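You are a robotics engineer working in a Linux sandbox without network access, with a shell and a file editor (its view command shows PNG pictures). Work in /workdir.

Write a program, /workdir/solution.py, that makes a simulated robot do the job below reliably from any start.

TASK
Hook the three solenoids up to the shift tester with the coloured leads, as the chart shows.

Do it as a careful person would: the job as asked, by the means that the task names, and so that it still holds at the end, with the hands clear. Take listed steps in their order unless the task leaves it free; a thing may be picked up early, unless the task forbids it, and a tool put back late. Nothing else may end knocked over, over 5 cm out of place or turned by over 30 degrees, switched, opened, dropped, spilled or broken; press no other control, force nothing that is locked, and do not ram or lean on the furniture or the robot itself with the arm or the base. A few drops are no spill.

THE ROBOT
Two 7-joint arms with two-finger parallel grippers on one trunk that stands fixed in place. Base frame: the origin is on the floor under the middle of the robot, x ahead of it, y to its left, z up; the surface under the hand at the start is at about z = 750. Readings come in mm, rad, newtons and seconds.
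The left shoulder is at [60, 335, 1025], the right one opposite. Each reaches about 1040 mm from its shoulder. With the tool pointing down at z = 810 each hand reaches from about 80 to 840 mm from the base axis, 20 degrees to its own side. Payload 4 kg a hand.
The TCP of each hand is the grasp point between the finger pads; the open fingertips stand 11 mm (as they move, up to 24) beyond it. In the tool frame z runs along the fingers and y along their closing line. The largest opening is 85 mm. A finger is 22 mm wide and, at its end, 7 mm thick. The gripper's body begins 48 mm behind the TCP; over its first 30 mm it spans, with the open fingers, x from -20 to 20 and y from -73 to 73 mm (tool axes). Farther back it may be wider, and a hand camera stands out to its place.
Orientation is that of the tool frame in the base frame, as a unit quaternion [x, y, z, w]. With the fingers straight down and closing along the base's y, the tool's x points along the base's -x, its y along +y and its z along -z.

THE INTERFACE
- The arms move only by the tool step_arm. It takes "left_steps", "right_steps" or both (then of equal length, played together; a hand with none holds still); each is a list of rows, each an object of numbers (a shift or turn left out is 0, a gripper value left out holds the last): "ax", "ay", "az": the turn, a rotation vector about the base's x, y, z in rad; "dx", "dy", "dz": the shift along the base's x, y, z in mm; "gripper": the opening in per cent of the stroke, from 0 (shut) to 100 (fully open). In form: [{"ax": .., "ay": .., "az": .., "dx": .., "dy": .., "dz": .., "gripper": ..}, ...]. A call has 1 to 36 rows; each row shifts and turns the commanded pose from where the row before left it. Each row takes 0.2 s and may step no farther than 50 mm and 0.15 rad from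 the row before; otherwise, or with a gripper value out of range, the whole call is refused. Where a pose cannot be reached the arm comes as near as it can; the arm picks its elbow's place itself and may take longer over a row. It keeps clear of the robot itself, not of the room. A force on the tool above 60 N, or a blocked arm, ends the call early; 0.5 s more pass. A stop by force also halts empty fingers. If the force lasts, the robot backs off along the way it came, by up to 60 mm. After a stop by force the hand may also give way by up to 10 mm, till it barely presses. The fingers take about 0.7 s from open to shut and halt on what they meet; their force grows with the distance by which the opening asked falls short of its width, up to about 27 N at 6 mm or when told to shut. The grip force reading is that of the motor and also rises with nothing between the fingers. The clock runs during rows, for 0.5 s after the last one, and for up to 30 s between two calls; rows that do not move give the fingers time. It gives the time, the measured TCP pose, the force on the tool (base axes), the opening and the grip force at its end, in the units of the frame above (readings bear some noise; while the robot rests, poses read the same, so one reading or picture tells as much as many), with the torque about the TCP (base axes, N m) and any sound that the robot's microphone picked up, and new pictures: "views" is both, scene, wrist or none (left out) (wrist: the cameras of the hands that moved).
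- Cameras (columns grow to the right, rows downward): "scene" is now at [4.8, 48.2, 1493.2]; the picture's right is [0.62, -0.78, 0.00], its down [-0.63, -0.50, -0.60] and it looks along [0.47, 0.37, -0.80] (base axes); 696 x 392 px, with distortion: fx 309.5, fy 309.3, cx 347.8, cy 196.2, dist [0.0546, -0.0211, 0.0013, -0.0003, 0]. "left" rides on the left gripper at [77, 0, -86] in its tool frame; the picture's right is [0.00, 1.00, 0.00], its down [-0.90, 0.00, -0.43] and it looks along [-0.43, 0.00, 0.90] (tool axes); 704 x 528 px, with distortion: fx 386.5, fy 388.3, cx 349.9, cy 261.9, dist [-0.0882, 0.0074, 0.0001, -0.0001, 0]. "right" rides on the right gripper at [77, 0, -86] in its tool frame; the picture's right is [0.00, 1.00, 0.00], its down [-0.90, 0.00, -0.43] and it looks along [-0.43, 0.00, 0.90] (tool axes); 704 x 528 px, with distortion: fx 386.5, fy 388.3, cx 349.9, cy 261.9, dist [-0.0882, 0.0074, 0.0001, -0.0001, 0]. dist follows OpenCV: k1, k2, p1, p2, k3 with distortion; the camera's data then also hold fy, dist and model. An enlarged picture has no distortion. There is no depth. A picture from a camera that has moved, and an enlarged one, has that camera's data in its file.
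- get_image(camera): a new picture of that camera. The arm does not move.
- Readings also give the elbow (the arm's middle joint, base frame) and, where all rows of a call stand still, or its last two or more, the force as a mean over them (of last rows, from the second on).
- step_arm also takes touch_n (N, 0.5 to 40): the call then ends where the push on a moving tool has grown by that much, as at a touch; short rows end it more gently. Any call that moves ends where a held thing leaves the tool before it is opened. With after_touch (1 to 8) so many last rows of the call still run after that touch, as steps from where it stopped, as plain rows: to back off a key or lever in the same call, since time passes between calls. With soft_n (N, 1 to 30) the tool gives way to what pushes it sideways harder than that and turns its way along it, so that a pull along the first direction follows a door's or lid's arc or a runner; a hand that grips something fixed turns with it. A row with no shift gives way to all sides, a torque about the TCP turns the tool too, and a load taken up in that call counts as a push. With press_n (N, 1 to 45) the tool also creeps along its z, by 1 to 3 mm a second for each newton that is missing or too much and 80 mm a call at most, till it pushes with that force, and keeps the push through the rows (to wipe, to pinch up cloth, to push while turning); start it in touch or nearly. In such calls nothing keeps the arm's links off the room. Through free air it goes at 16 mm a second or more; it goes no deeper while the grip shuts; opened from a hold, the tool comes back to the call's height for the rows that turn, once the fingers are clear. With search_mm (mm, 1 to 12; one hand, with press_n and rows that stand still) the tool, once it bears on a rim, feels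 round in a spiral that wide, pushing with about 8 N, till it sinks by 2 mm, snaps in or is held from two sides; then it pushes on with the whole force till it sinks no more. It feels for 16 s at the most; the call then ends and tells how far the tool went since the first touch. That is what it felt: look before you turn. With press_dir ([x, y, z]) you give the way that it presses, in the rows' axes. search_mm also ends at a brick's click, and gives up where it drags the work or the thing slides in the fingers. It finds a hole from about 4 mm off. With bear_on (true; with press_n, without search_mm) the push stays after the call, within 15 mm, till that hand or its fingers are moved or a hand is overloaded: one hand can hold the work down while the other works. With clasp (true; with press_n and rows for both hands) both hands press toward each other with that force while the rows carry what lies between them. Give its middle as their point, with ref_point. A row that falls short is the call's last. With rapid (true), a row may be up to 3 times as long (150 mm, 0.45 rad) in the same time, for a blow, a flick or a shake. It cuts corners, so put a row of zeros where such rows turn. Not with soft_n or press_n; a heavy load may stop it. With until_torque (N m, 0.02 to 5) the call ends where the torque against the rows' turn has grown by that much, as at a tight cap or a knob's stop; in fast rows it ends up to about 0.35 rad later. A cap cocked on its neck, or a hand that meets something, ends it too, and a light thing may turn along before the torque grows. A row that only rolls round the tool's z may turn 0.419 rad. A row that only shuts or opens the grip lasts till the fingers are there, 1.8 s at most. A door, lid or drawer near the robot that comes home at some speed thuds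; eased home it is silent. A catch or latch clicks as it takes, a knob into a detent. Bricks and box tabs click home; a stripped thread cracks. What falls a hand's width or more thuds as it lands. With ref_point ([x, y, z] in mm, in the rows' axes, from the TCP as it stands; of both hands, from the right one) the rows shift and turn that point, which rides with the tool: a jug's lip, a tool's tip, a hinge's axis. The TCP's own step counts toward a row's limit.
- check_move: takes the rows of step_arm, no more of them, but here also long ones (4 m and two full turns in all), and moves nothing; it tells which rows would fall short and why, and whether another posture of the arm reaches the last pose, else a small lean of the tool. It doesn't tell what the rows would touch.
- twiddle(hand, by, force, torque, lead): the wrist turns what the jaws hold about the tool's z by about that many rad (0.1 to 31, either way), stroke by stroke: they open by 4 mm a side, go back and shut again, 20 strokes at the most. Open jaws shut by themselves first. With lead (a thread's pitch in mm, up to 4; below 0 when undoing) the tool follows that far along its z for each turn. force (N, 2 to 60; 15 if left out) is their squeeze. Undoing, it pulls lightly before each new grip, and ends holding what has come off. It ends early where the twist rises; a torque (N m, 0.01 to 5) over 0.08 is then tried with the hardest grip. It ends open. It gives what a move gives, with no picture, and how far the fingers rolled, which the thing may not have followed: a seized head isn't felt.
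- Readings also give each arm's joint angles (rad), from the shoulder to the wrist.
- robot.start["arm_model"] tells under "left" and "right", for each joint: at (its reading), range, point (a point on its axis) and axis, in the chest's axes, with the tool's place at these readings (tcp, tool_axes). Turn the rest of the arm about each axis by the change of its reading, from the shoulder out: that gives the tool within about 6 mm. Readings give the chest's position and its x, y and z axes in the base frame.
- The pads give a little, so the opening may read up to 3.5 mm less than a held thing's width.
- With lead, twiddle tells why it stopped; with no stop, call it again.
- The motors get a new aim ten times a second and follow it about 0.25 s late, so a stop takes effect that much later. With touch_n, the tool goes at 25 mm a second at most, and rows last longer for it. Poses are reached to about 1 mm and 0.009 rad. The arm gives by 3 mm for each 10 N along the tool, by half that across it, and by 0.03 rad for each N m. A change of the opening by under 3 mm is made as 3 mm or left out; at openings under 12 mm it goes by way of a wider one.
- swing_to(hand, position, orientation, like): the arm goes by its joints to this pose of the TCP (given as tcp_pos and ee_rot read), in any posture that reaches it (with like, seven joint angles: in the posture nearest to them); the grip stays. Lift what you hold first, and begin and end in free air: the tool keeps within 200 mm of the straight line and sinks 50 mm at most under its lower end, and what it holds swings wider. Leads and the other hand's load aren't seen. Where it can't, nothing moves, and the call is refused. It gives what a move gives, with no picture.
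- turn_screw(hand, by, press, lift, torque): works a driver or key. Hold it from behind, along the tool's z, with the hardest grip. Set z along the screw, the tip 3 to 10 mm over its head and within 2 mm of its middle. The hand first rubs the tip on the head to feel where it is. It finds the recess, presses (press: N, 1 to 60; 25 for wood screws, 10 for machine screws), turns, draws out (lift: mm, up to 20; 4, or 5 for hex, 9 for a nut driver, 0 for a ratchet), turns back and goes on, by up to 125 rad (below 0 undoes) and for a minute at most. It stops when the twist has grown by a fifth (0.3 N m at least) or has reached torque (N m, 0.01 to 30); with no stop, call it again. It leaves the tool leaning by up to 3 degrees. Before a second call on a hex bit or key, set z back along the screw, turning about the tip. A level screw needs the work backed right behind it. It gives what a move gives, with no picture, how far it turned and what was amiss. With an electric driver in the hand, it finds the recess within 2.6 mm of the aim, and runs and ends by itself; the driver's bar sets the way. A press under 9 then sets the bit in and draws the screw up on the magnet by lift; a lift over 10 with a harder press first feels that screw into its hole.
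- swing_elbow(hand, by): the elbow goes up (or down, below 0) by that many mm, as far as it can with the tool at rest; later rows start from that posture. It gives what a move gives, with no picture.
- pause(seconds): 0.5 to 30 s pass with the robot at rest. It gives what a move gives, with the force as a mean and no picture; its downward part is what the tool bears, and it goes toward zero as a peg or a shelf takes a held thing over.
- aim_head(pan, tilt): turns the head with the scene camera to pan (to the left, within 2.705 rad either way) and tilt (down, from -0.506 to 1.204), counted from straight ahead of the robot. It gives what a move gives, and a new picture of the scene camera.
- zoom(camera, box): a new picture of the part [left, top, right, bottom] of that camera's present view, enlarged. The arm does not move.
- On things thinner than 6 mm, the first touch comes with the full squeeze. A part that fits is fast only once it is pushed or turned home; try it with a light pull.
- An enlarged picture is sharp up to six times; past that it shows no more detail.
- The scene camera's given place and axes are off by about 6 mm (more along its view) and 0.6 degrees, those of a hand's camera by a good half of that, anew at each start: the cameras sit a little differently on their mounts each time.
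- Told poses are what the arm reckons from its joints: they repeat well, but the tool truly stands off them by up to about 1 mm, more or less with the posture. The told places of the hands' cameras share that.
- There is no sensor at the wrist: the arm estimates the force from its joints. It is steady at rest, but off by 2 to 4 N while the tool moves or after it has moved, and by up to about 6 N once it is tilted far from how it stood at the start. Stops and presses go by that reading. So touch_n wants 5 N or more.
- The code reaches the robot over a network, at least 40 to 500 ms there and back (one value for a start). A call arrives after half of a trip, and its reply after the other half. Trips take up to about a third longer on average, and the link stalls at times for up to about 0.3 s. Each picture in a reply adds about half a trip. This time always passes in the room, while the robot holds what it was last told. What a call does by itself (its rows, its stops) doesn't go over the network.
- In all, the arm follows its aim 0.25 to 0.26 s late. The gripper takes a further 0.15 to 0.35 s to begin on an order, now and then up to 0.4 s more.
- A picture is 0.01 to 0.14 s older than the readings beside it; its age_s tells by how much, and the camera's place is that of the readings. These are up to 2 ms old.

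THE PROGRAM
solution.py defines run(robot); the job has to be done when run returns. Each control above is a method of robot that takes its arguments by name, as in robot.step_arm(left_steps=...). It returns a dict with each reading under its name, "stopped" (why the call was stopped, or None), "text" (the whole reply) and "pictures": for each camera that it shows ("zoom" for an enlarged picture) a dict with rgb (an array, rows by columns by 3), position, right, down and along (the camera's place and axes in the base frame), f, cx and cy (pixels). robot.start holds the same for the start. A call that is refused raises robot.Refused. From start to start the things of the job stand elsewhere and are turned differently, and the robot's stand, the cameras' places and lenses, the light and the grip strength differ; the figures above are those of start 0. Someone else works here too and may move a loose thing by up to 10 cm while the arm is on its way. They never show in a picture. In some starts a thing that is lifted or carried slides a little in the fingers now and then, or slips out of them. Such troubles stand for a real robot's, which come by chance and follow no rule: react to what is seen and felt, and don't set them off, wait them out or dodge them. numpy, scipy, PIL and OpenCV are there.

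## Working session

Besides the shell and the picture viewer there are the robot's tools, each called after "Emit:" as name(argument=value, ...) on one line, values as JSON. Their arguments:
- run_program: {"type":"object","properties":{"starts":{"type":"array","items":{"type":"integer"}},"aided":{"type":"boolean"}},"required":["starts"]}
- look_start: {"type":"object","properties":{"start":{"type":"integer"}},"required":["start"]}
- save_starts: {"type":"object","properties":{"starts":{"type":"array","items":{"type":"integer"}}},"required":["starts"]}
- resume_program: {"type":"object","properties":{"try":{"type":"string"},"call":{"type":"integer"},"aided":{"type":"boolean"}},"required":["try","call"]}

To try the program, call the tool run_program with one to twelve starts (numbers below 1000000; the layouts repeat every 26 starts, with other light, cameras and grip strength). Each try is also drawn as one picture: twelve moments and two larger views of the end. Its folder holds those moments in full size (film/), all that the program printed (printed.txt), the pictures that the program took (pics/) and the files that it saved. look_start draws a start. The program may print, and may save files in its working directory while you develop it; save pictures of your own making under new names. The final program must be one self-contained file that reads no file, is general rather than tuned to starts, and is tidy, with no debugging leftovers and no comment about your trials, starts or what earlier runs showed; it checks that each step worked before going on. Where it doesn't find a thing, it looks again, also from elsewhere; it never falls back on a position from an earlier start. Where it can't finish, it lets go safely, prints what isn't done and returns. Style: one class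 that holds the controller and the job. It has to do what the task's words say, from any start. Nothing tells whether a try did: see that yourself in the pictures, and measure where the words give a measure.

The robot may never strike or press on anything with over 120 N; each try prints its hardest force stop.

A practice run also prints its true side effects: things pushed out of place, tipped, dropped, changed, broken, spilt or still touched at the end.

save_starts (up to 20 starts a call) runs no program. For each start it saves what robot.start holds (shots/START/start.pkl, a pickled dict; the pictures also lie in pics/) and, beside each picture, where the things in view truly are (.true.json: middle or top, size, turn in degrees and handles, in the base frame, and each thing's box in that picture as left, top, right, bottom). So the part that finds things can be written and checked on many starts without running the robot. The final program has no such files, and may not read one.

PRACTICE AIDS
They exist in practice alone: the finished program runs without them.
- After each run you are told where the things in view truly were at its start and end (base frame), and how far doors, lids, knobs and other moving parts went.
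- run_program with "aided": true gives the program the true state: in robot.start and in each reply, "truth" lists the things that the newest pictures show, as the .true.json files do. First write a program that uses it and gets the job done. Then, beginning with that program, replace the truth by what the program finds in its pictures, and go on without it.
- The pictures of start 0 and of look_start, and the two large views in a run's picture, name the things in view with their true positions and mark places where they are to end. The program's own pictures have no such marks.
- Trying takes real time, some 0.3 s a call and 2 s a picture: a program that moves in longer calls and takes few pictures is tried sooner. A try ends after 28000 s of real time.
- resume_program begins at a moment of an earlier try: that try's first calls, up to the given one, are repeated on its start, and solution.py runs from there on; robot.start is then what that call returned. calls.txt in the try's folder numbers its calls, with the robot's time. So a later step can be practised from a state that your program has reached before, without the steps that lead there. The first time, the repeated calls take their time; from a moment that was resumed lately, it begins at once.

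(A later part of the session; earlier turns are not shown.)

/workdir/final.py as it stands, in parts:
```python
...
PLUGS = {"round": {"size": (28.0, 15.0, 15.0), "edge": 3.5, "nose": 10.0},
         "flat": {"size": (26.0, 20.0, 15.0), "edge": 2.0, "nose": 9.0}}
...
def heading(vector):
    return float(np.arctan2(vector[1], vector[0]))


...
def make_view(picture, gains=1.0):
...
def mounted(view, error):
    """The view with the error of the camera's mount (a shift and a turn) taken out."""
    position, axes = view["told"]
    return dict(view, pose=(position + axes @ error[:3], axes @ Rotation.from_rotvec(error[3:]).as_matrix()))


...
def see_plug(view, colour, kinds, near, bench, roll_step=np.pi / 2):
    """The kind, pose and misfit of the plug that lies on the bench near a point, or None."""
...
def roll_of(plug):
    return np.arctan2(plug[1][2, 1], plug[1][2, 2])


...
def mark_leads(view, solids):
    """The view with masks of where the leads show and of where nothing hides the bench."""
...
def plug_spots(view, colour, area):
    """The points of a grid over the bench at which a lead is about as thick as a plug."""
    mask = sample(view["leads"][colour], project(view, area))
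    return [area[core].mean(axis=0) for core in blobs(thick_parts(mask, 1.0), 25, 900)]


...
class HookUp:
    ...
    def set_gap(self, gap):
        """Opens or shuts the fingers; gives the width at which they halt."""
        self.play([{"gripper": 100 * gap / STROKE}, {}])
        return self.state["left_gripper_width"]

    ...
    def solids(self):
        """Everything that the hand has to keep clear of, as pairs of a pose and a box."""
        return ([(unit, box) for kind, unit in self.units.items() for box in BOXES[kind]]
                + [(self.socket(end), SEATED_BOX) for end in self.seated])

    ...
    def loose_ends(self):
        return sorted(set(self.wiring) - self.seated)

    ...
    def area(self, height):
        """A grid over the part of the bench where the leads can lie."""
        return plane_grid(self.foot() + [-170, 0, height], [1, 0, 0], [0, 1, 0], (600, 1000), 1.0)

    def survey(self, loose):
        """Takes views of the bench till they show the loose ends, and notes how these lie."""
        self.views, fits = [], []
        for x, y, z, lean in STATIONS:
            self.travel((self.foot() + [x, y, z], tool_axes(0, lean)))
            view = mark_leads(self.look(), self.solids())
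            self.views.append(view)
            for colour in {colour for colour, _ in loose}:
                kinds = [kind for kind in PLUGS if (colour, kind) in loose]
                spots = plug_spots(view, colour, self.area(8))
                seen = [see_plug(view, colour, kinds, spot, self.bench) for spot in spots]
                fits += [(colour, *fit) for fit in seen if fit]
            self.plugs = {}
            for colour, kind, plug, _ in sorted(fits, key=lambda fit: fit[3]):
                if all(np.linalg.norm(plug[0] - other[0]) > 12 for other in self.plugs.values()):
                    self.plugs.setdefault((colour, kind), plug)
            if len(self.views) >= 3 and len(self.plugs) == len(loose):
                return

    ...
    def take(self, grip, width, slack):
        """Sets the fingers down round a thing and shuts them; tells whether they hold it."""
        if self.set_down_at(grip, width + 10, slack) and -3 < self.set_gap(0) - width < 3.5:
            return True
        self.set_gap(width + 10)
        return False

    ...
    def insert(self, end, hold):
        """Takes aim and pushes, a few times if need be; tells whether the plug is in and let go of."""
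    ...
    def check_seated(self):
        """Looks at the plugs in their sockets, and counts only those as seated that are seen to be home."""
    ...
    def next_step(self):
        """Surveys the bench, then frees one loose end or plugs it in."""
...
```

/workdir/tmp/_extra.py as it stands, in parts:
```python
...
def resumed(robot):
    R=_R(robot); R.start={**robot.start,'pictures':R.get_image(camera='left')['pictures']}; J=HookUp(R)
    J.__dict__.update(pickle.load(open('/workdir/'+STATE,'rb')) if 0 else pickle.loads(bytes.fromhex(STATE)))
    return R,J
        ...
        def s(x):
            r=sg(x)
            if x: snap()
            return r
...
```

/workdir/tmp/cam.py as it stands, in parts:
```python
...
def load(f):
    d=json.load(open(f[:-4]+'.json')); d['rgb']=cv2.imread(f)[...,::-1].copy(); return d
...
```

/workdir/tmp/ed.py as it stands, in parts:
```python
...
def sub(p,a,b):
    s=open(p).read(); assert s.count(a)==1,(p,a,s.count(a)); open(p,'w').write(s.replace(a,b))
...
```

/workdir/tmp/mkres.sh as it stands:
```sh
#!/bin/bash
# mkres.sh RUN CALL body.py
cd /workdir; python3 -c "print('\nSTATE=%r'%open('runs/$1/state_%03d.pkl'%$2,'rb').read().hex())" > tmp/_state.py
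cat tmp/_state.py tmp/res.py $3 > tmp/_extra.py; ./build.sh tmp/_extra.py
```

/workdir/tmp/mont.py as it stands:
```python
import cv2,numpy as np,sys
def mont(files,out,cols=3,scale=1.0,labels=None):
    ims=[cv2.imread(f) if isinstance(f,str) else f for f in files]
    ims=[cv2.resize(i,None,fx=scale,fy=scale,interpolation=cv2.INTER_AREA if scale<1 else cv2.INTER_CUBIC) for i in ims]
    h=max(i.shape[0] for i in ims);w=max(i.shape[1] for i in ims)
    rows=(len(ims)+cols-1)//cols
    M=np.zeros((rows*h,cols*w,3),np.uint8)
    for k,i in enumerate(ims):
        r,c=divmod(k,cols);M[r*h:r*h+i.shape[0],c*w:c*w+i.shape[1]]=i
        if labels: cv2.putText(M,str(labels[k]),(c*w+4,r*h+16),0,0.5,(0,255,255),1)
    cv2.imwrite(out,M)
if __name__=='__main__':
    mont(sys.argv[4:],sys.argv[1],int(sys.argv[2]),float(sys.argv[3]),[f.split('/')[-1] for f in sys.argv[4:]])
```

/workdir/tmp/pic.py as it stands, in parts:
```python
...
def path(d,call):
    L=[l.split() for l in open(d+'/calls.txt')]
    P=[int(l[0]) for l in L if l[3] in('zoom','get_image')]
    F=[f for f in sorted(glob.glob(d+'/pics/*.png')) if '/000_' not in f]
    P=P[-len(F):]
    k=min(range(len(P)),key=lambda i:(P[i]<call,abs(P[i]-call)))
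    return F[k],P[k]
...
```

```bash
cd /workdir && grep -v "yellow\|blue" runs/031_start104/log.txt | cut -c1-230 | head -150; ls runs/031_start104/pics | grep png | tr '\n' ' '
```

```text
#1 get_image
> survey  
  #2 295s p[437.7, 430.3, 1089.0] F[1.1, 0.5, -0.8] w85.3/0.0 
  #3 get_image
  #4 297s p[359.0, 599.7, 1078.8] F[1.4, 0.5, -0.8] w85.3/0.0 
  #5 get_image
  #6 301s p[488.7, 259.1, 1059.0] F[0.2, 0.8, -0.6] w85.3/0.1 
  #7 get_image
< survey view view view {('red', 'round'):<[535.3, 727.7, 756.1] ypr[1.68, 0.0, 0.0]>, ('red', 'flat'):<[471.6, 316.3, 758.6] ypr[-1.762, 0.0, 1.571]>} 
> try_end (red, flat) <[471.6, 316.3, 758.6] ypr[-1.762, 0.0, 1.571]>
  > look_closely (red, flat) 
    #8 305s p[477.4, 346.4, 899.1] F[1.3, 0.2, 0.7] w85.3/0.0 
    #9 zoom 
      T red round-pin plug [536.0, 728.0, 757.0] 103.0 90 
      T red flat connector [473.0, 318.0, 760.0] -117.0 90 
  < look_closely view <[471.1, 315.6, 758.6] ypr[-1.762, 0.0, 1.571]> crowd 0
  > roll_over (red, flat) <[471.1, 315.6, 758.6] ypr[-1.762, 0.0, 1.571]>
    #10 check_move
    #11 check_move
    #12 308s p[494.6, 338.1, 889.8] F[1.0, 0.3, -0.7] w14.8/0.0 
    #13 309s p[496.3, 338.1, 837.9] F[1.4, 0.3, 0.6] w14.8/0.0 
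    #14 312s p[489.0, 340.6, 787.3] F[1.5, -0.4, 0.0] w14.8/0.0 
    #15 314s p[484.7, 340.3, 777.2] F[1.4, -1.1, 0.5] w14.4/0.1 
    #16 315s p[484.7, 340.4, 777.2] F[1.2, -0.8, 0.1] w8.3/29.0 
    #17 zoom 
      T red round-pin plug [536.0, 728.0, 757.0] 102.0 90 
      T red flat connector [473.0, 318.0, 760.0] 44.0 90 
    #18 317s p[480.2, 341.1, 797.9] F[1.5, 0.8, 0.2] w8.3/29.2 
    #19 zoom 
      T red round-pin plug [536.0, 728.0, 757.0] 157.0 90 
      T red flat connector [473.0, 318.0, 780.0] -10.0 90 
    #20 321s p[477.7, 336.0, 797.2] F[0.2, 1.0, 0.1] w8.3/29.3 
    #21 zoom 
      T red round-pin plug [542.0, 693.0, 757.0] -172.0 90 
      T red flat connector [502.0, 341.0, 780.0] 90.0 90 
    #22 323s p[476.1, 325.6, 780.8] F[0.8, 1.0, 0.4] w8.3/28.9 
    #23 zoom 
      T red round-pin plug [542.0, 692.0, 757.0] -169.0 90 
      T red flat connector [501.0, 341.0, 770.0] 90.0 91 
    #24 325s p[476.0, 325.6, 780.9] F[0.6, 0.9, 0.5] w14.8/0.0 
    #25 zoom 
      T red round-pin plug [543.0, 693.0, 757.0] 166.0 90 
      T red flat connector [501.0, 338.0, 764.0] 82.0 83 
    #26 327s p[476.3, 300.7, 812.8] F[1.3, 1.4, 1.0] w14.8/0.0 
    #27 329s p[475.7, 301.4, 889.0] F[0.4, 1.9, 0.2] w14.8/0.0 
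    #28 331s p[520.1, 400.7, 1030.6] F[1.2, 0.5, 0.2] w85.3/0.0 
    #29 333s p[520.3, 400.2, 1030.2] F[0.8, 0.7, -1.1] w85.3/0.0  [-1.07  0.75 -1.62  1.67 -2.24 -1.32 -0.62]
  < roll_over None 
< try_end True <[471.1, 315.6, 758.6] ypr[-1.762, 0.0, 1.571]> crowd 0
> survey  
  #30 334s p[438.0, 429.4, 1088.8] F[0.7, 2.2, 0.4] w85.3/0.0 
  #31 get_image
  #32 337s p[358.0, 599.8, 1078.0] F[0.7, 0.1, -0.8] w85.3/0.0 
  #33 get_image
  #34 340s p[489.3, 259.2, 1058.1] F[1.2, -0.6, -0.6] w85.3/0.1 
  #35 get_image
  #36 344s p[528.4, 679.6, 1039.0] F[0.9, 0.2, 0.1] w85.3/0.1 
  #37 get_image
  #38 348s p[327.5, 239.6, 1078.1] F[1.1, 1.7, 0.1] w85.3/0.1 
  #39 get_image
  #40 352s p[449.1, 319.8, 918.8] F[1.1, 1.4, -0.6] w85.3/0.0 
  #41 get_image
  #42 356s p[257.9, 489.9, 1079.0] F[0.8, 0.4, -0.2] w85.3/0.1 
  #43 get_image
< survey view view view view view view view {('red', 'round'):<[542.2, 692.1, 756.1] ypr[1.66, 0.0, 0.0]>} 
> nudge (red, flat) None
< nudge False 
> shift_aside (red, flat) None
  > hidden_end (red, flat) 
  < hidden_end <[506.5, 278.6, 750.8] ypr[0.0, 0.0, 0.0]> 
  #44 check_move
  > open_place (red, flat) <[506.5, 278.6, 750.8] ypr[0.0, 0.0, 0.0]> <[479.4, 327.0, 772.6] ypr[-1.17, 0.0, -3.142]> 
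  < open_place <[504.4, 370.3, 772.6] ypr[-1.17, 0.0, -3.142]> 
  > take <[479.4, 327.0, 769.1] ypr[-1.17, 0.0, -3.142]> 4.50 
    #45 364s p[480.0, 326.5, 883.9] F[1.7, 0.3, -0.5] w14.8/0.0 
    #46 365s p[479.3, 326.4, 834.8] F[1.7, -0.5, 0.9] w14.8/0.1 
    #47 368s p[478.7, 327.4, 779.5] F[1.5, 1.2, -0.6] w14.8/0.0 
    #48 370s p[479.5, 326.3, 774.0] F[1.7, 1.2, 0.4] w14.8/0.0 stopped in row 5 (left hand): the force on the tool changed by as much as was asked; the commanded pose now li
    #49 371s p[478.9, 327.1, 774.1] F[1.7, 1.3, -0.4] w2.9/28.5 
  < take True 
  #50 374s p[479.8, 327.0, 812.5] F[1.6, 1.0, -2.0] w2.9/28.6 
  #51 376s p[504.3, 370.2, 811.9] F[0.6, 0.2, -0.4] w2.9/28.9 
  > lay_down <[504.3, 370.2, 774.6] ypr[-1.169, 0.006, 3.14]> 4.50 
    #52 379s p[504.5, 369.9, 776.3] F[0.8, 0.3, 0.6] w2.9/29.0 
    #53 380s p[504.6, 370.0, 776.4] F[0.7, 0.4, 0.6] w29.5/0.0 
  < lay_down None 
< shift_aside True 
> survey  
  #54 382s p[504.7, 370.1, 888.6] F[1.2, 0.7, 0.4] w29.5/0.0 
  #55 386s p[437.8, 429.3, 1088.2] F[1.4, 0.9, -0.8] w85.3/0.0 
  #56 get_image
  #57 388s p[358.1, 599.3, 1077.6] F[0.8, 0.0, -0.3] w85.3/0.1 
  #58 get_image
  #59 392s p[489.5, 259.3, 1059.2] F[0.1, 0.2, -0.9] w85.3/0.0 
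  #60 get_image
  #61 396s p[528.5, 679.3, 1038.2] F[1.5, 0.3, -0.3] w85.3/0.0 
  #62 get_image
  #63 400s p[328.7, 239.7, 1079.6] F[1.0, 0.0, 0.3] w85.3/0.1 
  #64 get_image
  #65 403s p[447.8, 319.3, 917.9] F[0.3, 0.7, 0.0] w85.3/0.1 
  #66 get_image
  #67 407s p[258.5, 489.5, 1079.5] F[1.7, 0.5, -0.3] w85.3/0.1 
  #68 get_image
< survey view view view view view view view {('red', 'round'):<[547.7, 728.9, 756.1] ypr[1.96, 0.0, 0.0]>} 
> nudge (red, round) <[547.7, 728.9, 756.1] ypr[1.96, 0.0, 0.0]>
  > look_closely (red, round) 
    #69 412s p[559.7, 701.5, 897.3] F[1.3, -0.8, -1.0] w85.3/0.0 
    #70 zoom 
      T red round-pin plug [549.0, 730.0, 757.0] -173.0 90 
      T red flat connector [515.0, 334.0, 762.0] 30.0 90 
  < look_closely view <[547.7, 729.8, 756.1] ypr[1.96, 0.0, 0.0]> crowd 0
  #71 415s p[547.8, 730.3, 899.1] F[1.0, 0.2, -0.4] w0.0/21.8 
  #72 416s p[547.5, 730.1, 848.1] F[0.8, 0.0, -0.5] w0.0/22.3 
  #73 419s p[547.9, 729.1, 794.1] F[0.5, 0.1, -0.1] w0.0/22.5 
  #74 421s p[548.1, 729.5, 788.3] F[0.9, 0.1, -0.4] w0.0/19.0 stopped in row 6 (left hand): the force on the tool changed by as much as was asked; the commanded pose now li
  #75 424s p[510.9, 714.4, 786.8] F[2.0, 0.0, 0.0] w0.0/22.1 
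< nudge True 
> survey  
  #76 425s p[511.0, 713.6, 889.1] F[0.8, 0.8, 0.4] w0.0/22.1 
  #77 430s p[438.7, 430.0, 1088.3] F[1.5, 0.3, 0.2] w85.3/0.0 
  #78 get_image
  #79 432s p[358.4, 599.6, 1078.9] F[1.3, -0.4, 0.2] w85.3/0.0 
  #80 get_image
  #81 435s p[488.2, 258.9, 1058.7] F[0.9, 0.8, -0.4] w85.3/0.2 
  #82 get_image
< survey view view view {('red', 'round'):<[538.0, 725.9, 756.1] ypr[1.96, 0.0, 0.0]>, ('red', 'flat'):<[513.3, 331.6, 758.6] ypr[-1.042, 0.0, 1.571]>} 
> try_end (red, flat) <[513.3, 331.6, 758.6] ypr[-1.042, 0.0, 1.571]>
  > look_closely (red, flat) 
    #83 439s p[498.4, 357.0, 900.0] F[1.1, -0.3, 0.2] w85.3/0.0 
    #84 zoom 
      T red round-pin plug [539.0, 726.0, 757.0] -169.0 90 
      T red flat connector [514.0, 333.0, 762.0] 30.0 90 
  < look_closely view <[514.1, 330.8, 760.3] ypr[-1.062, 0.0, -0.884]> crowd 0
  > plug_in (red, flat) <[520.8, 338.0, 779.5] ypr[2.08, 0.0, -2.692]> <[514.1, 330.8, 760.3] ypr[-1.062, 0.0, -0.884]>
    > take <[520.8, 338.0, 779.5] ypr[2.08, 0.0, -2.692]> 20.00 
      #85 441s p[530.5, 343.5, 892.0] F[-0.1, -1.2, -1.0] w29.9/0.1 
      #86 442s p[529.7, 343.9, 841.8] F[2.2, -1.1, -0.1] w29.9/0.1 
      #87 445s p[525.5, 340.0, 789.8] F[1.2, -0.1, 0.3] w29.9/0.1 
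      #88 447s p[521.2, 338.5, 779.6] F[2.5, -0.4, 1.9] w29.9/0.1 
      #89 448s p[521.2, 338.5, 779.4] F[2.1, -0.3, 0.3] w24.5/29.1 
      #90 450s p[521.3, 338.5, 779.6] F[1.8, 0.3, 0.3] w29.9/0.1 
    < take False 
  < plug_in False
< try_end True <[514.1, 330.8, 760.3] ypr[-1.062, 0.0, -0.884]> crowd 0
> survey  
  #91 451s p[521.2, 338.0, 888.6] F[1.1, 0.0, 0.3] w29.9/0.1 
  #92 454s p[438.9, 429.3, 1088.1] F[0.5, 0.7, 0.2] w85.3/0.0 
  #93 get_image
  #94 456s p[357.9, 600.6, 1078.5] F[0.8, 0.4, -0.2] w85.3/0.0 
  #95 get_image
226_left.png 228_left.png 230_left.png 233_left.png 235_zoom.png 243_zoom.png 246_zoom.png 248_zoom.png 250_zoom.png 252_zoom.png 259_left.png 261_left.png 263_left.png 265_left.png 267_left.png 269_left.png 272_left.png 286_left.png 288_left.png 290_left.png 292_left.png 295_left.png 297_left.png 299_left.png 301_zoom.png 310_left.png 312_left.png 314_left.png 316_zoom.png 326_left.png 328_left.png 330_left.png 
```

```bash
cd /workdir && python3 - <<'E'
import sys,cv2
sys.path.insert(0,'tmp')
from mont import mont
d='runs/031_start104/pics/'
n=['243_zoom','246_zoom','248_zoom','250_zoom','252_zoom','259_left','263_left','269_left','286_left','297_left','316_zoom','330_left']
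mont([cv2.imread(d+x+'.png')[::-1,::-1].copy() for x in n],'tmp/v.png',4,0.65,n)
E
```

```text
(no output)
```

View /workdir/tmp/v.png

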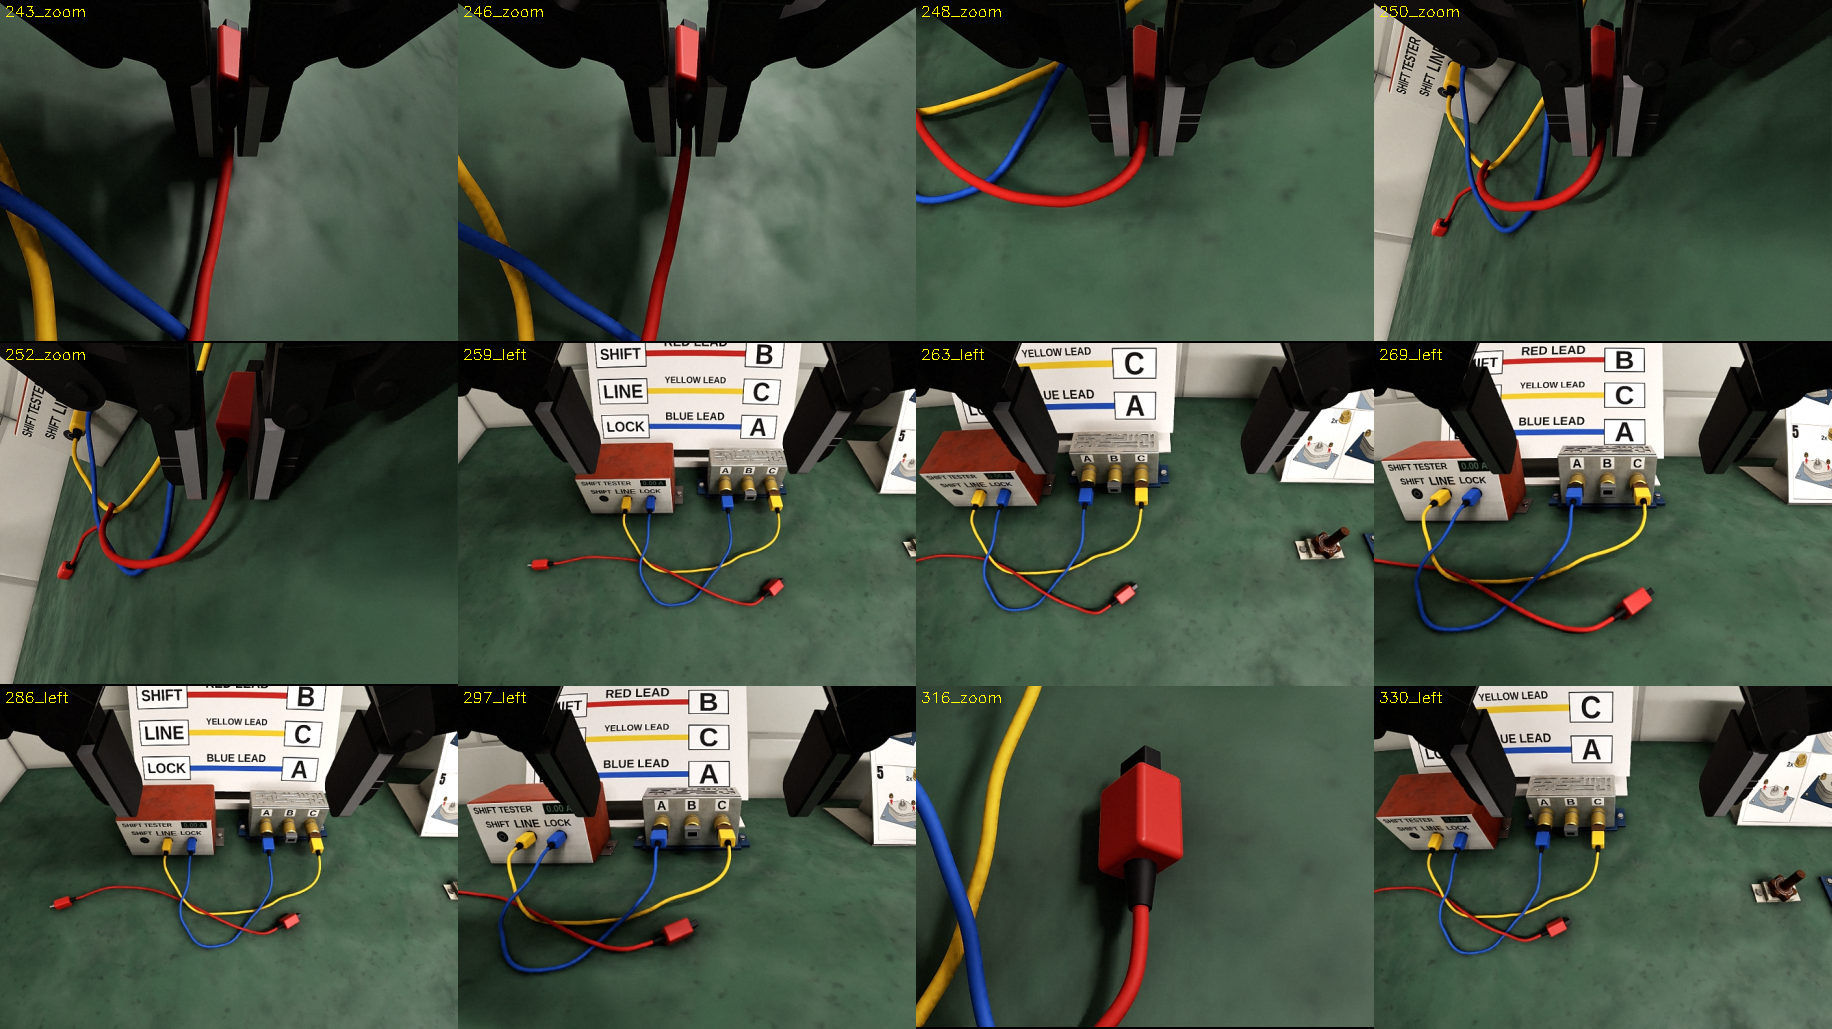

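```bash
cd /workdir && python3 - <<'E'
import sys,cv2
sys.path.insert(0,'tmp')
from mont import mont
d='runs/030_start104/pics/'
n=['036_left','058_left','103_left','147_left','189_left','231_left','253_left','278_left','307_left']
mont([cv2.imread(d+x+'.png')[::-1,::-1][150:480,0:520].copy() for x in n],'tmp/v.png',3,1.15,n)
E
sed -n '28,52p' runs/030_start104/calls.txt | tr '\n' ';'
```

```text
28 53.6 s step_arm;29 53.6 s get_image;30 54.6 s check_move;31 58.7 s step_arm;32 60.0 s step_arm;33 62.9 s step_arm;34 64.8 s step_arm;35 66.1 s step_arm;36 68.4 s step_arm;37 74.4 s step_arm;38 76.7 s step_arm;39 78.5 s step_arm;40 80.0 s step_arm;41 83.8 s step_arm;42 83.9 s get_image;43 86.6 s step_arm;44 86.7 s get_image;45 90.7 s step_arm;46 90.7 s get_image;47 95.3 s step_arm;48 95.4 s zoom;49 97.6 s step_arm;50 98.7 s step_arm;51 101.6 s step_arm;52 103.4 s step_arm;
```

View /workdir/tmp/v.png

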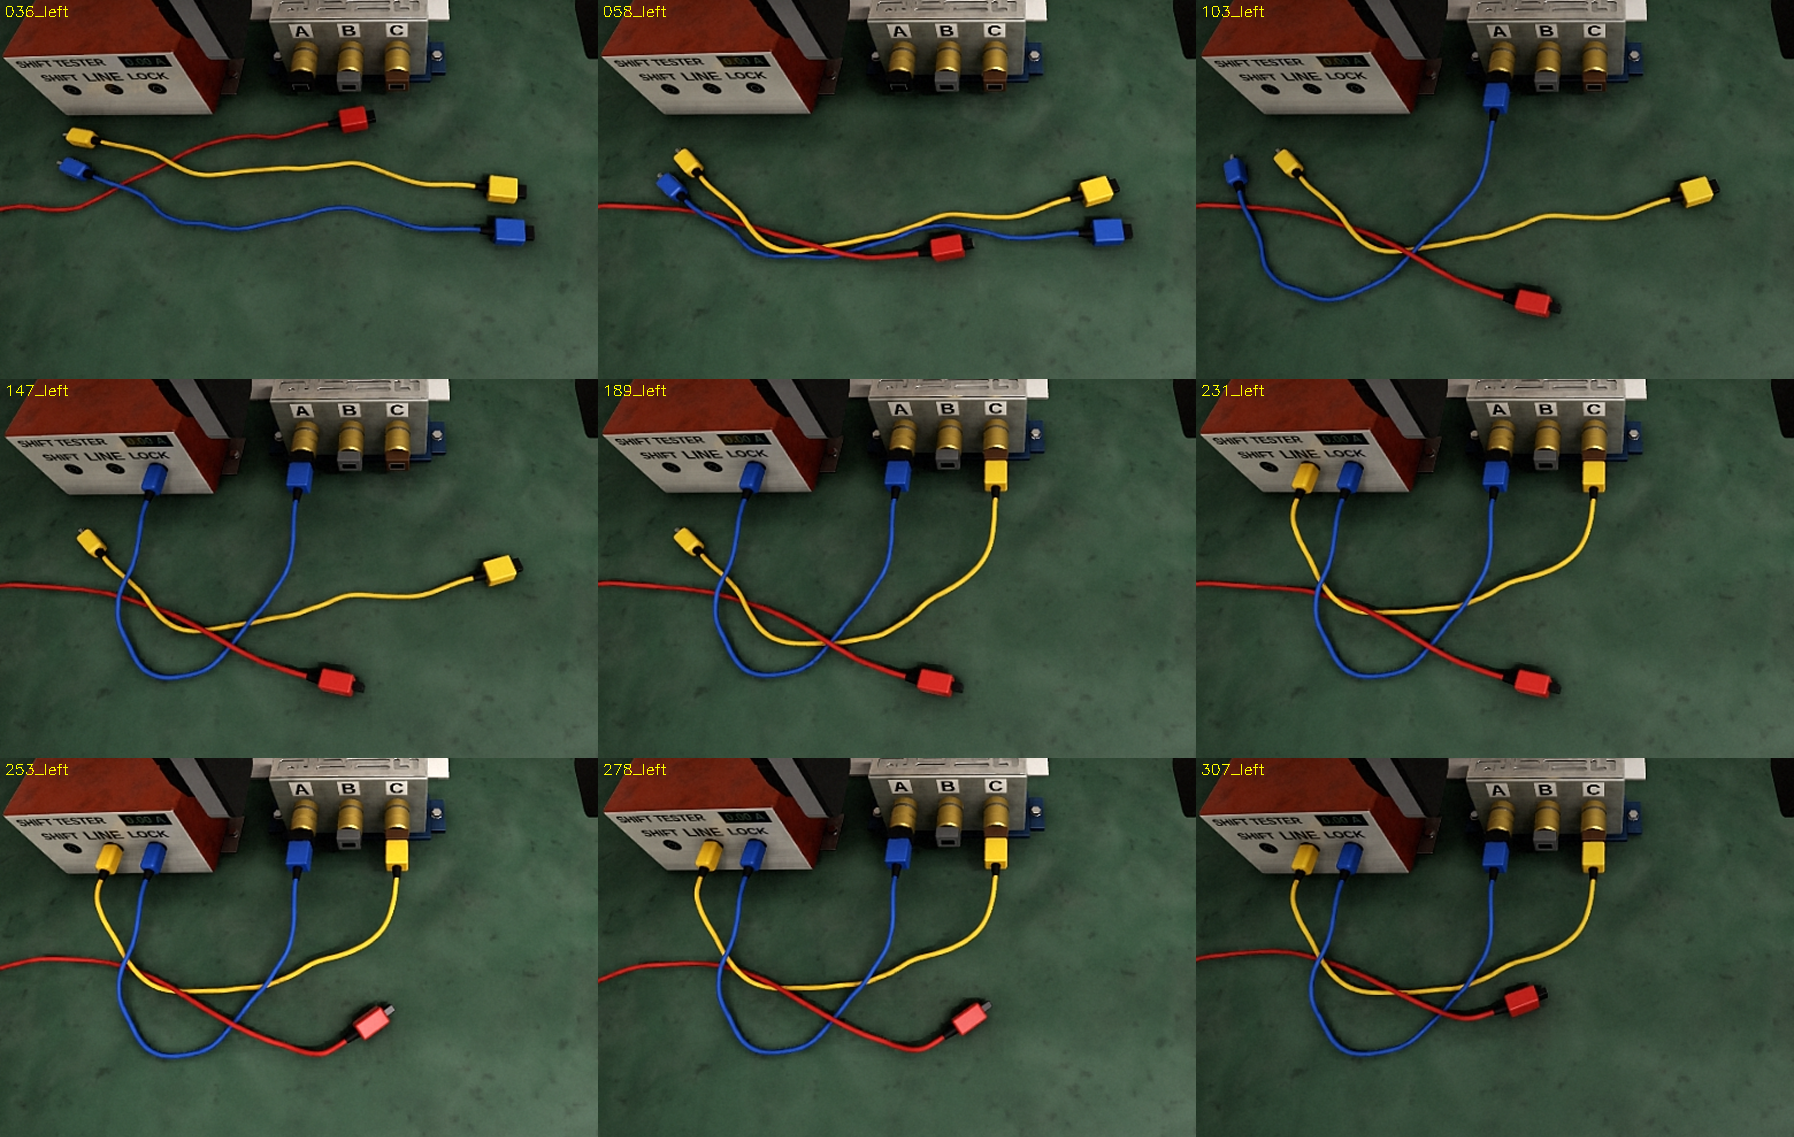

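```bash
cd /workdir && cat > tmp/t13.py <<'E'
import sys,json,glob,pickle,cv2,numpy as np,time
sys.path.insert(0,'/workdir')
import final as F
d='runs/'+sys.argv[1]; S=pickle.load(open(d+'/state_000.pkl','rb'))
class J(F.HookUp):
    def __init__(s): s.__dict__.update(S)
j=J()
for n in sys.argv[2:]:
    f=f'{d}/pics/{n}_left.png'; p=json.load(open(f[:-4]+'.json')); p['rgb']=cv2.imread(f)[...,::-1]
    v=F.mark_leads(F.mounted(F.make_view(p,j.gains),j.mount),j.solids())
    for spot in F.plug_spots(v,'red',j.area(8)):
        out=[]
        for step in (np.pi/2,np.pi/4,np.pi/6):
            t=time.time(); r=F.see_plug(v,'red',['round','flat'],spot,j.bench,step)
            out.append(None if r is None else (r[0],r[1][0].round().tolist(),round(F.heading(r[1][1][:,0]),2),round(float(F.roll_of(r[1])),2),round(r[2],2)))
        print(n,spot.round(),*out)
E
python3 tmp/t13.py 030_start104 226 228 231 249 251 253 256 258 260 262 273 276 278 280 282 284 286 303 305 307
```

```text
226 [472. 314. 757.] ('flat', [472.0, 315.0, 759.0], -1.76, 1.57, np.float64(0.46)) ('flat', [472.0, 315.0, 759.0], -1.76, 1.57, np.float64(0.46)) ('flat', [472.0, 315.0, 759.0], -1.76, 1.57, np.float64(0.46))
226 [534. 728. 757.] ('round', [534.0, 728.0, 756.0], 1.7, 0.0, np.float64(0.28)) ('round', [534.0, 728.0, 756.0], 1.7, 0.0, np.float64(0.28)) ('round', [534.0, 728.0, 756.0], 1.7, -0.0, np.float64(0.28))
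228 [473. 312. 757.] ('flat', [473.0, 312.0, 756.0], -1.7, 0.0, np.float64(0.71)) ('flat', [473.0, 312.0, 756.0], -1.7, 0.0, np.float64(0.71)) ('flat', [473.0, 312.0, 756.0], -1.7, 0.0, np.float64(0.71))
228 [535. 728. 757.] ('round', [535.0, 728.0, 756.0], 1.68, 0.0, np.float64(0.12)) ('round', [535.0, 728.0, 756.0], 1.68, 0.0, np.float64(0.12)) ('round', [535.0, 728.0, 756.0], 1.68, -0.0, np.float64(0.12))
231 [472. 317. 757.] ('round', [472.0, 317.0, 756.0], -1.8, 0.0, np.float64(0.24)) ('round', [472.0, 317.0, 756.0], -1.8, 0.0, np.float64(0.24)) ('round', [472.0, 317.0, 756.0], -1.8, 0.0, np.float64(0.24))
249 [506. 287. 757.] ('round', [506.0, 287.0, 756.0], -1.14, 0.0, np.float64(0.68)) ('round', [506.0, 287.0, 756.0], -1.14, 0.0, np.float64(0.68)) ('flat', [504.0, 289.0, 760.0], -0.9, -1.05, np.float64(0.63))
249 [542. 693. 757.] ('round', [542.0, 692.0, 756.0], 1.68, 0.0, np.float64(0.23)) ('round', [542.0, 692.0, 756.0], 1.68, 0.0, np.float64(0.23)) ('round', [542.0, 692.0, 756.0], 1.68, -0.0, np.float64(0.23))
251 [509. 283. 757.] None None None
251 [543. 692. 757.] ('round', [543.0, 692.0, 756.0], 1.68, 0.0, np.float64(0.11)) ('round', [543.0, 692.0, 756.0], 1.68, 0.0, np.float64(0.11)) ('round', [543.0, 692.0, 756.0], 1.68, -0.0, np.float64(0.11))
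253 [504. 291. 757.] ('round', [504.0, 291.0, 756.0], -0.98, 0.0, np.float64(0.32)) ('round', [504.0, 290.0, 758.0], -0.94, -0.79, np.float64(0.31)) ('round', [504.0, 291.0, 756.0], -0.98, 0.0, np.float64(0.32))
256 [543. 692. 757.] ('round', [543.0, 692.0, 756.0], 1.68, 0.0, np.float64(0.08)) ('round', [543.0, 692.0, 756.0], 1.68, 0.0, np.float64(0.08)) ('round', [543.0, 692.0, 756.0], 1.68, -0.0, np.float64(0.08))
258 [507. 290. 757.] ('round', [508.0, 290.0, 756.0], -0.94, 0.0, np.float64(0.2)) ('round', [508.0, 290.0, 756.0], -0.94, 0.0, np.float64(0.2)) ('round', [508.0, 290.0, 756.0], -0.94, 0.0, np.float64(0.2))
260 [510. 288. 757.] ('round', [510.0, 288.0, 756.0], -0.94, 0.0, np.float64(0.45)) ('round', [510.0, 288.0, 756.0], -0.94, 0.0, np.float64(0.45)) ('round', [510.0, 288.0, 756.0], -0.94, 0.0, np.float64(0.45))
273 [508. 288. 757.] ('round', [507.0, 287.0, 756.0], -1.08, 0.0, np.float64(0.59)) ('round', [507.0, 287.0, 756.0], -1.08, 0.0, np.float64(0.59)) ('round', [507.0, 288.0, 758.0], -0.96, 0.52, np.float64(0.59))
273 [516. 691. 757.] ('round', [516.0, 691.0, 756.0], 1.86, 0.0, np.float64(0.19)) ('round', [516.0, 691.0, 756.0], 1.86, 0.0, np.float64(0.19)) ('round', [516.0, 691.0, 756.0], 1.86, -0.0, np.float64(0.19))
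276 [508. 285. 757.] ('round', [509.0, 283.0, 756.0], -1.12, 0.0, np.float64(0.92)) ('round', [509.0, 283.0, 756.0], -1.12, 0.0, np.float64(0.92)) ('round', [509.0, 283.0, 756.0], -1.12, 0.0, np.float64(0.92))
276 [516. 691. 757.] ('round', [517.0, 691.0, 756.0], 1.82, 0.0, np.float64(0.16)) ('round', [517.0, 691.0, 756.0], 1.82, 0.0, np.float64(0.16)) ('round', [517.0, 691.0, 756.0], 1.82, -0.0, np.float64(0.16))
278 [506. 291. 757.] ('round', [505.0, 291.0, 756.0], -0.94, 0.0, np.float64(0.16)) ('round', [505.0, 291.0, 756.0], -0.94, 0.0, np.float64(0.16)) ('round', [505.0, 291.0, 756.0], -0.94, 0.0, np.float64(0.16))
280 [517. 690. 757.] ('round', [517.0, 690.0, 756.0], 1.84, 0.0, np.float64(0.14)) ('round', [517.0, 690.0, 756.0], 1.84, 0.0, np.float64(0.14)) ('round', [517.0, 690.0, 756.0], 1.84, -0.0, np.float64(0.14))
282 [508. 291. 757.] ('round', [508.0, 291.0, 756.0], -0.9, 0.0, np.float64(0.21)) ('round', [508.0, 291.0, 756.0], -0.9, 0.0, np.float64(0.21)) ('round', [508.0, 291.0, 756.0], -0.9, 0.0, np.float64(0.21))
284 [511. 289. 757.] ('round', [510.0, 289.0, 756.0], -0.88, 0.0, np.float64(0.7)) ('round', [510.0, 289.0, 756.0], -0.88, 0.0, np.float64(0.7)) ('round', [510.0, 289.0, 756.0], -0.88, 0.0, np.float64(0.7))
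286 [517. 421. 757.] None None None
303 [527. 326. 757.] ('round', [526.0, 327.0, 756.0], -1.1, 0.0, np.float64(0.6)) ('round', [526.0, 327.0, 756.0], -1.1, 0.0, np.float64(0.6)) ('round', [526.0, 327.0, 756.0], -1.1, 0.0, np.float64(0.6))
303 [512. 731. 757.] ('round', [512.0, 730.0, 756.0], 2.06, 0.0, np.float64(0.18)) ('round', [512.0, 730.0, 756.0], 2.06, 0.0, np.float64(0.18)) ('round', [512.0, 730.0, 756.0], 2.06, -0.0, np.float64(0.18))
305 [528. 322. 757.] ('round', [527.0, 323.0, 756.0], -1.04, 0.0, np.float64(0.86)) ('round', [527.0, 323.0, 756.0], -1.04, 0.0, np.float64(0.86)) ('round', [527.0, 323.0, 756.0], -1.04, 0.0, np.float64(0.86))
305 [513. 730. 757.] ('round', [513.0, 730.0, 756.0], 2.06, 0.0, np.float64(0.17)) ('round', [513.0, 730.0, 756.0], 2.06, 0.0, np.float64(0.17)) ('round', [513.0, 730.0, 756.0], 2.06, -0.0, np.float64(0.17))
307 [525. 330. 757.] ('flat', [523.0, 330.0, 759.0], -1.16, 1.57, np.float64(0.42)) ('flat', [523.0, 330.0, 759.0], -1.16, 1.57, np.float64(0.42)) ('flat', [523.0, 330.0, 759.0], -1.16, 1.57, np.float64(0.42))
```

```bash
cd /workdir && cat tmp/ed.py && python3 - <<'E'
import sys; sys.path.insert(0,'tmp')
from ed import *
sub(D,'''            for colour in {colour for colour, _ in loose}:
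                kinds = [kind for kind in PLUGS if (colour, kind) in loose]
                spots = plug_spots(view, colour, self.area(8))
                seen = [see_plug(view, colour, kinds, spot, self.bench) for spot in spots]
                fits += [(colour, *fit) for fit in seen if fit]
            self.plugs = {}
            for colour, kind, plug, _ in sorted(fits, key=lambda fit: fit[3]):
                if all(np.linalg.norm(plug[0] - other[0]) > 12 for other in self.plugs.values()):
                    self.plugs.setdefault((colour, kind), plug)
''','''            for colour, kind in loose:
                spots = plug_spots(view, colour, self.area(8))
                seen = [see_plug(view, colour, [kind], spot, self.bench) for spot in spots]
                fits += [(colour, *fit) for fit in seen if fit]
            self.plugs = {}
            for colour, kind, plug, _ in sorted(fits, key=lambda fit: fit[3]):
                if all(np.linalg.norm(plug[0] - other[0]) > (40 if end[0] == colour else 12)
                       for end, other in self.plugs.items()):
                    self.plugs.setdefault((colour, kind), plug)
''')
sub(D,'-3 < self.set_gap(0) - width < 3.5','-3 < self.set_gap(0) - width < 5.5')
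E
cat > tmp/x4.py <<'E'
def run(robot):
    R,J=resumed(robot)
    for _ in range(3):
        if J.loose_ends(): J.next_step()
    J.check_seated(); print(J.loose_ends())
E
tmp/mkres.sh 030_start104 0 tmp/x4.py
```

```text
A,B,C,D=['/workdir/src/'+x for x in('a_head.py','b_chart.py','c_leads.py','d_job.py')]
def sub(p,a,b):
    s=open(p).read(); assert s.count(a)==1,(p,a,s.count(a)); open(p,'w').write(s.replace(a,b))
def cut(p,a,b,new):
    s=open(p).read(); i=s.index(a); j=s.index(b,i); open(p,'w').write(s[:i]+new+s[j:])
```

Emit:
resume_program(try="runs/030_start104", call=213, aided=true)

```text
start 104: the program ran to its end; ended at 442 s after 84 calls; force stops 0; side effects: none; picture: runs/032_start104/film.png
truly, at the start (base frame, mm): red test lead middle [593.0, 517.0, 753.0]; red round-pin plug middle [538.0, 719.0, 757.0], turned 12.0 degrees; red flat connector middle [649.0, 316.0, 757.0], turned -168.0 degrees; yellow test lead middle [598.0, 385.0, 754.0]; yellow round-pin plug middle [629.0, 593.0, 757.0], turned -10.0 degrees; yellow flat connector middle [574.0, 176.0, 757.0], turned 173.0 degrees; blue test lead middle [552.0, 383.0, 753.0]; blue round-pin plug middle [594.0, 586.0, 758.0], turned -18.0 degrees; blue flat connector middle [534.0, 174.0, 757.0], turned 176.0 degrees; scored rotor middle [570.0, -30.0, 787.0], turned -90.0 degrees; flange nut middle [550.0, -160.0, 801.0], turned -90.0 degrees; pump cover middle [550.0, -210.0, 799.0], turned -90.0 degrees; new rotor middle [550.0, -210.0, 796.0], turned -90.0 degrees
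truly, at the end (base frame, mm): red test lead middle [562.0, 456.0, 782.0]; red round-pin plug middle [646.0, 590.0, 798.0], turned -89.0 degrees; red flat connector middle [645.0, 315.0, 798.0], turned 90.0 degrees; yellow test lead middle [560.0, 411.0, 777.0]; yellow round-pin plug middle [646.0, 545.0, 798.0], turned -90.0 degrees; yellow flat connector middle [645.0, 270.0, 798.0], turned -90.0 degrees; blue test lead middle [540.0, 441.0, 774.0]; blue round-pin plug middle [646.0, 500.0, 798.0], turned -90.0 degrees; blue flat connector middle [645.0, 360.0, 798.0], turned -90.0 degrees; hook-up chart middle [889.0, 419.0, 908.0], turned -91.0 degrees; scored rotor middle [570.0, -30.0, 787.0], turned -90.0 degrees; pump cover middle [550.0, -210.0, 799.0], turned -90.0 degrees; scrap tray middle [570.0, -410.0, 766.0], turned -90.0 degrees; new rotor middle [550.0, -210.0, 796.0], turned -90.0 degrees; flange nut middle [550.0, -160.0, 801.0], turned -90.0 degrees
[]
```

```bash
cd /workdir && grep -v "T yellow\|T blue" runs/032_start104/log.txt | cut -c1-200 | sed -n '8,75p'; grep -B1 is_home runs/032_start104/log.txt
```

```text
  #6 338s p[489.3, 259.0, 1058.7] F[2.0, 2.0, 0.2] w85.3/0.1 
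  #7 get_image
< survey view view view {('red', 'round'):<[542.8, 692.5, 756.1] ypr[1.68, 0.0, 0.0]>, ('red', 'flat'):<[504.9, 289.3, 758.6] ypr[-1.242, 0.0, 1.571]>} 
> try_end (red, flat) <[504.9, 289.3, 758.6] ypr[-1.242, 0.0, 1.571]>
  > look_closely (red, flat) 
    #8 342s p[495.4, 318.2, 898.9] F[0.6, 0.3, 0.2] w85.3/0.0 
    #9 zoom 
      T red round-pin plug [544.0, 693.0, 757.0] 170.0 90 
      T red flat connector [504.0, 293.0, 762.0] 37.0 90 
  < look_closely view <[503.5, 290.2, 760.2] ypr[-0.942, -0.0, -1.08]> crowd 0
  > plug_in (red, flat) <[509.2, 298.2, 779.5] ypr[2.2, 0.0, -2.692]> <[503.5, 290.2, 760.2] ypr[-0.942, -0.0, -1.08]>
    > take <[509.2, 298.2, 779.5] ypr[2.2, 0.0, -2.692]> 20.00 
      #10 345s p[518.1, 303.5, 892.1] F[0.8, -1.6, -0.6] w29.9/0.0 
      #11 346s p[518.6, 305.1, 842.5] F[0.7, -0.9, 0.5] w29.9/0.0 
      #12 349s p[512.9, 300.8, 789.6] F[1.4, 0.1, 1.2] w29.9/0.1 
      #13 351s p[509.4, 298.5, 779.7] F[0.8, -1.9, 0.1] w29.9/0.1 
      #14 352s p[509.4, 298.5, 779.9] F[0.8, -2.0, 0.3] w24.8/29.0 
    < take True 
    > press_flat flat <[-3.0, 0.0, 21.9] ypr[3.142, 0.0, 3.142]> 
      #15 354s p[501.8, 293.0, 784.7] F[1.4, 0.5, -0.2] w24.8/28.5 
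      #16 355s p[501.8, 292.8, 781.8] F[0.8, 0.5, 0.3] w24.8/28.8 stopped in row 5 (left hand): the force on the tool changed by as much as was asked; the commanded pose now li
      #17 358s p[501.6, 292.4, 773.6] F[-5.0, 0.1, 25.7] w22.7/28.9 
      #18 360s p[502.1, 293.1, 785.0] F[0.3, 0.9, 0.0] w22.7/28.5 
    < press_flat <[-3.0, 0.0, 17.5] ypr[-3.14, 0.002, -3.141]> 
    #19 362s p[501.6, 293.1, 839.1] F[0.9, 0.8, -1.4] w22.7/28.6 
    #20 366s p[564.2, 315.3, 838.5] F[0.6, -0.9, 0.5] w20.5/28.7 
    #21 368s p[588.4, 313.8, 838.1] F[1.7, 0.9, -0.4] w20.2/29.0 
    #22 369s p[589.6, 315.0, 814.1] F[0.9, 0.9, 0.1] w20.2/28.4 
    > take_aim (red, flat) <[-3.0, 0.0, 17.5] ypr[-3.14, 0.002, -3.141]> 
      #23 zoom 
      T red round-pin plug [546.0, 675.0, 757.0] -170.0 90 
      T red flat connector [592.0, 315.0, 801.0] 90.0 94 
        fit <[-0.6, -0.5, 3.6] ypr[-0.0, -0.065, 0.03]> 0.021
      < see_held <[592.0, 314.5, 800.2] ypr[0.001, -0.065, 0.027]> 
      #24 zoom 
      T red round-pin plug [546.0, 675.0, 757.0] -170.0 90 
      T red flat connector [592.0, 315.0, 801.0] 90.0 94 
      socket 0.86 [ 0.   -0.13  0.67]
    < take_aim (<[658.1, 314.6, 797.3] ypr[0.0, 0.0, 0.0]>, <[-2.4, -0.5, 13.9] ypr[-3.14, 0.067, -3.111]>) 
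    > push_home <[658.1, 314.6, 797.3] ypr[0.0, 0.0, 0.0]> flat <[-2.4, -0.5, 13.9] ypr[-3.14, 0.067, -3.111]> (0, 0) 
      #25 371s p[626.3, 315.2, 811.4] F[1.4, -0.1, -0.1] w20.2/28.8 
      #26 372s p[630.9, 316.1, 811.6] F[1.7, -0.5, -0.2] w20.2/29.1 
      #27 373s p[633.5, 315.2, 810.7] F[2.0, -0.3, -0.7] w20.2/28.7 
      #28 374s p[635.0, 315.3, 811.1] F[1.2, -0.1, 0.2] w20.2/28.6 
      #29 375s p[635.8, 315.3, 811.3] F[-0.7, -0.1, 0.4] w20.2/28.8 
      #30 376s p[636.6, 315.5, 811.2] F[-2.3, -0.2, 0.2] w20.2/28.6 
      #31 376s p[637.4, 315.3, 811.2] F[-4.4, -0.1, 1.2] w20.2/28.9 
      #32 377s p[637.6, 315.3, 811.3] F[-5.8, 0.1, 1.1] w20.2/29.3 
      #33 378s p[638.6, 315.2, 811.2] F[-7.5, 0.0, 1.1] w20.2/29.3 
      #34 379s p[639.0, 315.2, 811.2] F[-9.2, 0.4, 1.6] w20.2/29.1 
      #35 379s p[639.6, 315.2, 811.4] F[-11.8, 1.0, 2.5] w20.2/28.6 
      #36 380s p[640.0, 315.3, 811.4] F[-13.2, 0.9, 1.9] w20.2/28.8 
      #37 381s p[640.5, 315.2, 811.4] F[-14.8, 1.7, 2.3] w20.2/28.7 
      #38 382s p[644.3, 315.4, 811.4] F[-9.6, 1.2, 0.4] w20.2/28.6  heard: snap
      #39 382s p[644.2, 315.3, 811.2] F[3.0, -0.8, -3.5] w20.2/28.5 
    < push_home True 
    #40 384s p[643.5, 316.0, 812.1] F[1.0, 0.9, -0.4] w26.6/0.0 
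    #41 385s p[638.3, 315.8, 842.5] F[1.3, 0.0, 0.2] w26.6/0.0 
  < plug_in True
< try_end True <[503.5, 290.2, 760.2] ypr[-0.942, -0.0, -1.08]> crowd 0
=== step at call 41 seated [('blue', 'flat'), ('blue', 'round'), ('red', 'flat'), ('yellow', 'flat'), ('yellow', 'round')] cpu 4
> survey  
  #42 386s p[638.2, 316.3, 888.5] F[1.5, -0.5, 0.3] w26.6/0.0 
  #43 389s p[438.1, 429.3, 1088.5] F[0.8, 0.0, -0.1] w85.3/0.0 
  #44 get_image
  #45 392s p[358.1, 600.3, 1078.2] F[0.7, 0.2, -1.0] w85.3/0.1 
  #46 get_image
  #47 395s p[489.5, 258.5, 1058.1] F[0.3, 0.2, -0.2] w85.3/0.2 
    fit <[0.2, -0.3, -0.0] ypr[0.01, 0.0, 0.0]> 0.122
  < is_home True 
    fit <[0.1, -0.1, -0.0] ypr[0.0, 0.0, 0.0]> 0.044
  < is_home True 
    fit <[0.2, -0.1, -0.0] ypr[0.01, 0.0, 0.0]> 0.068
  < is_home True 
--
    fit <[0.4, -0.0, 0.0] ypr[0.01, 0.0, 0.0]> 0.053
  < is_home True 
    fit <[0.6, -0.1, 0.0] ypr[0.01, 0.0, 0.0]> 0.044
  < is_home True 
    fit <[0.6, -0.2, 0.0] ypr[0.0, 0.0, 0.0]> 0.049
  < is_home True 
```

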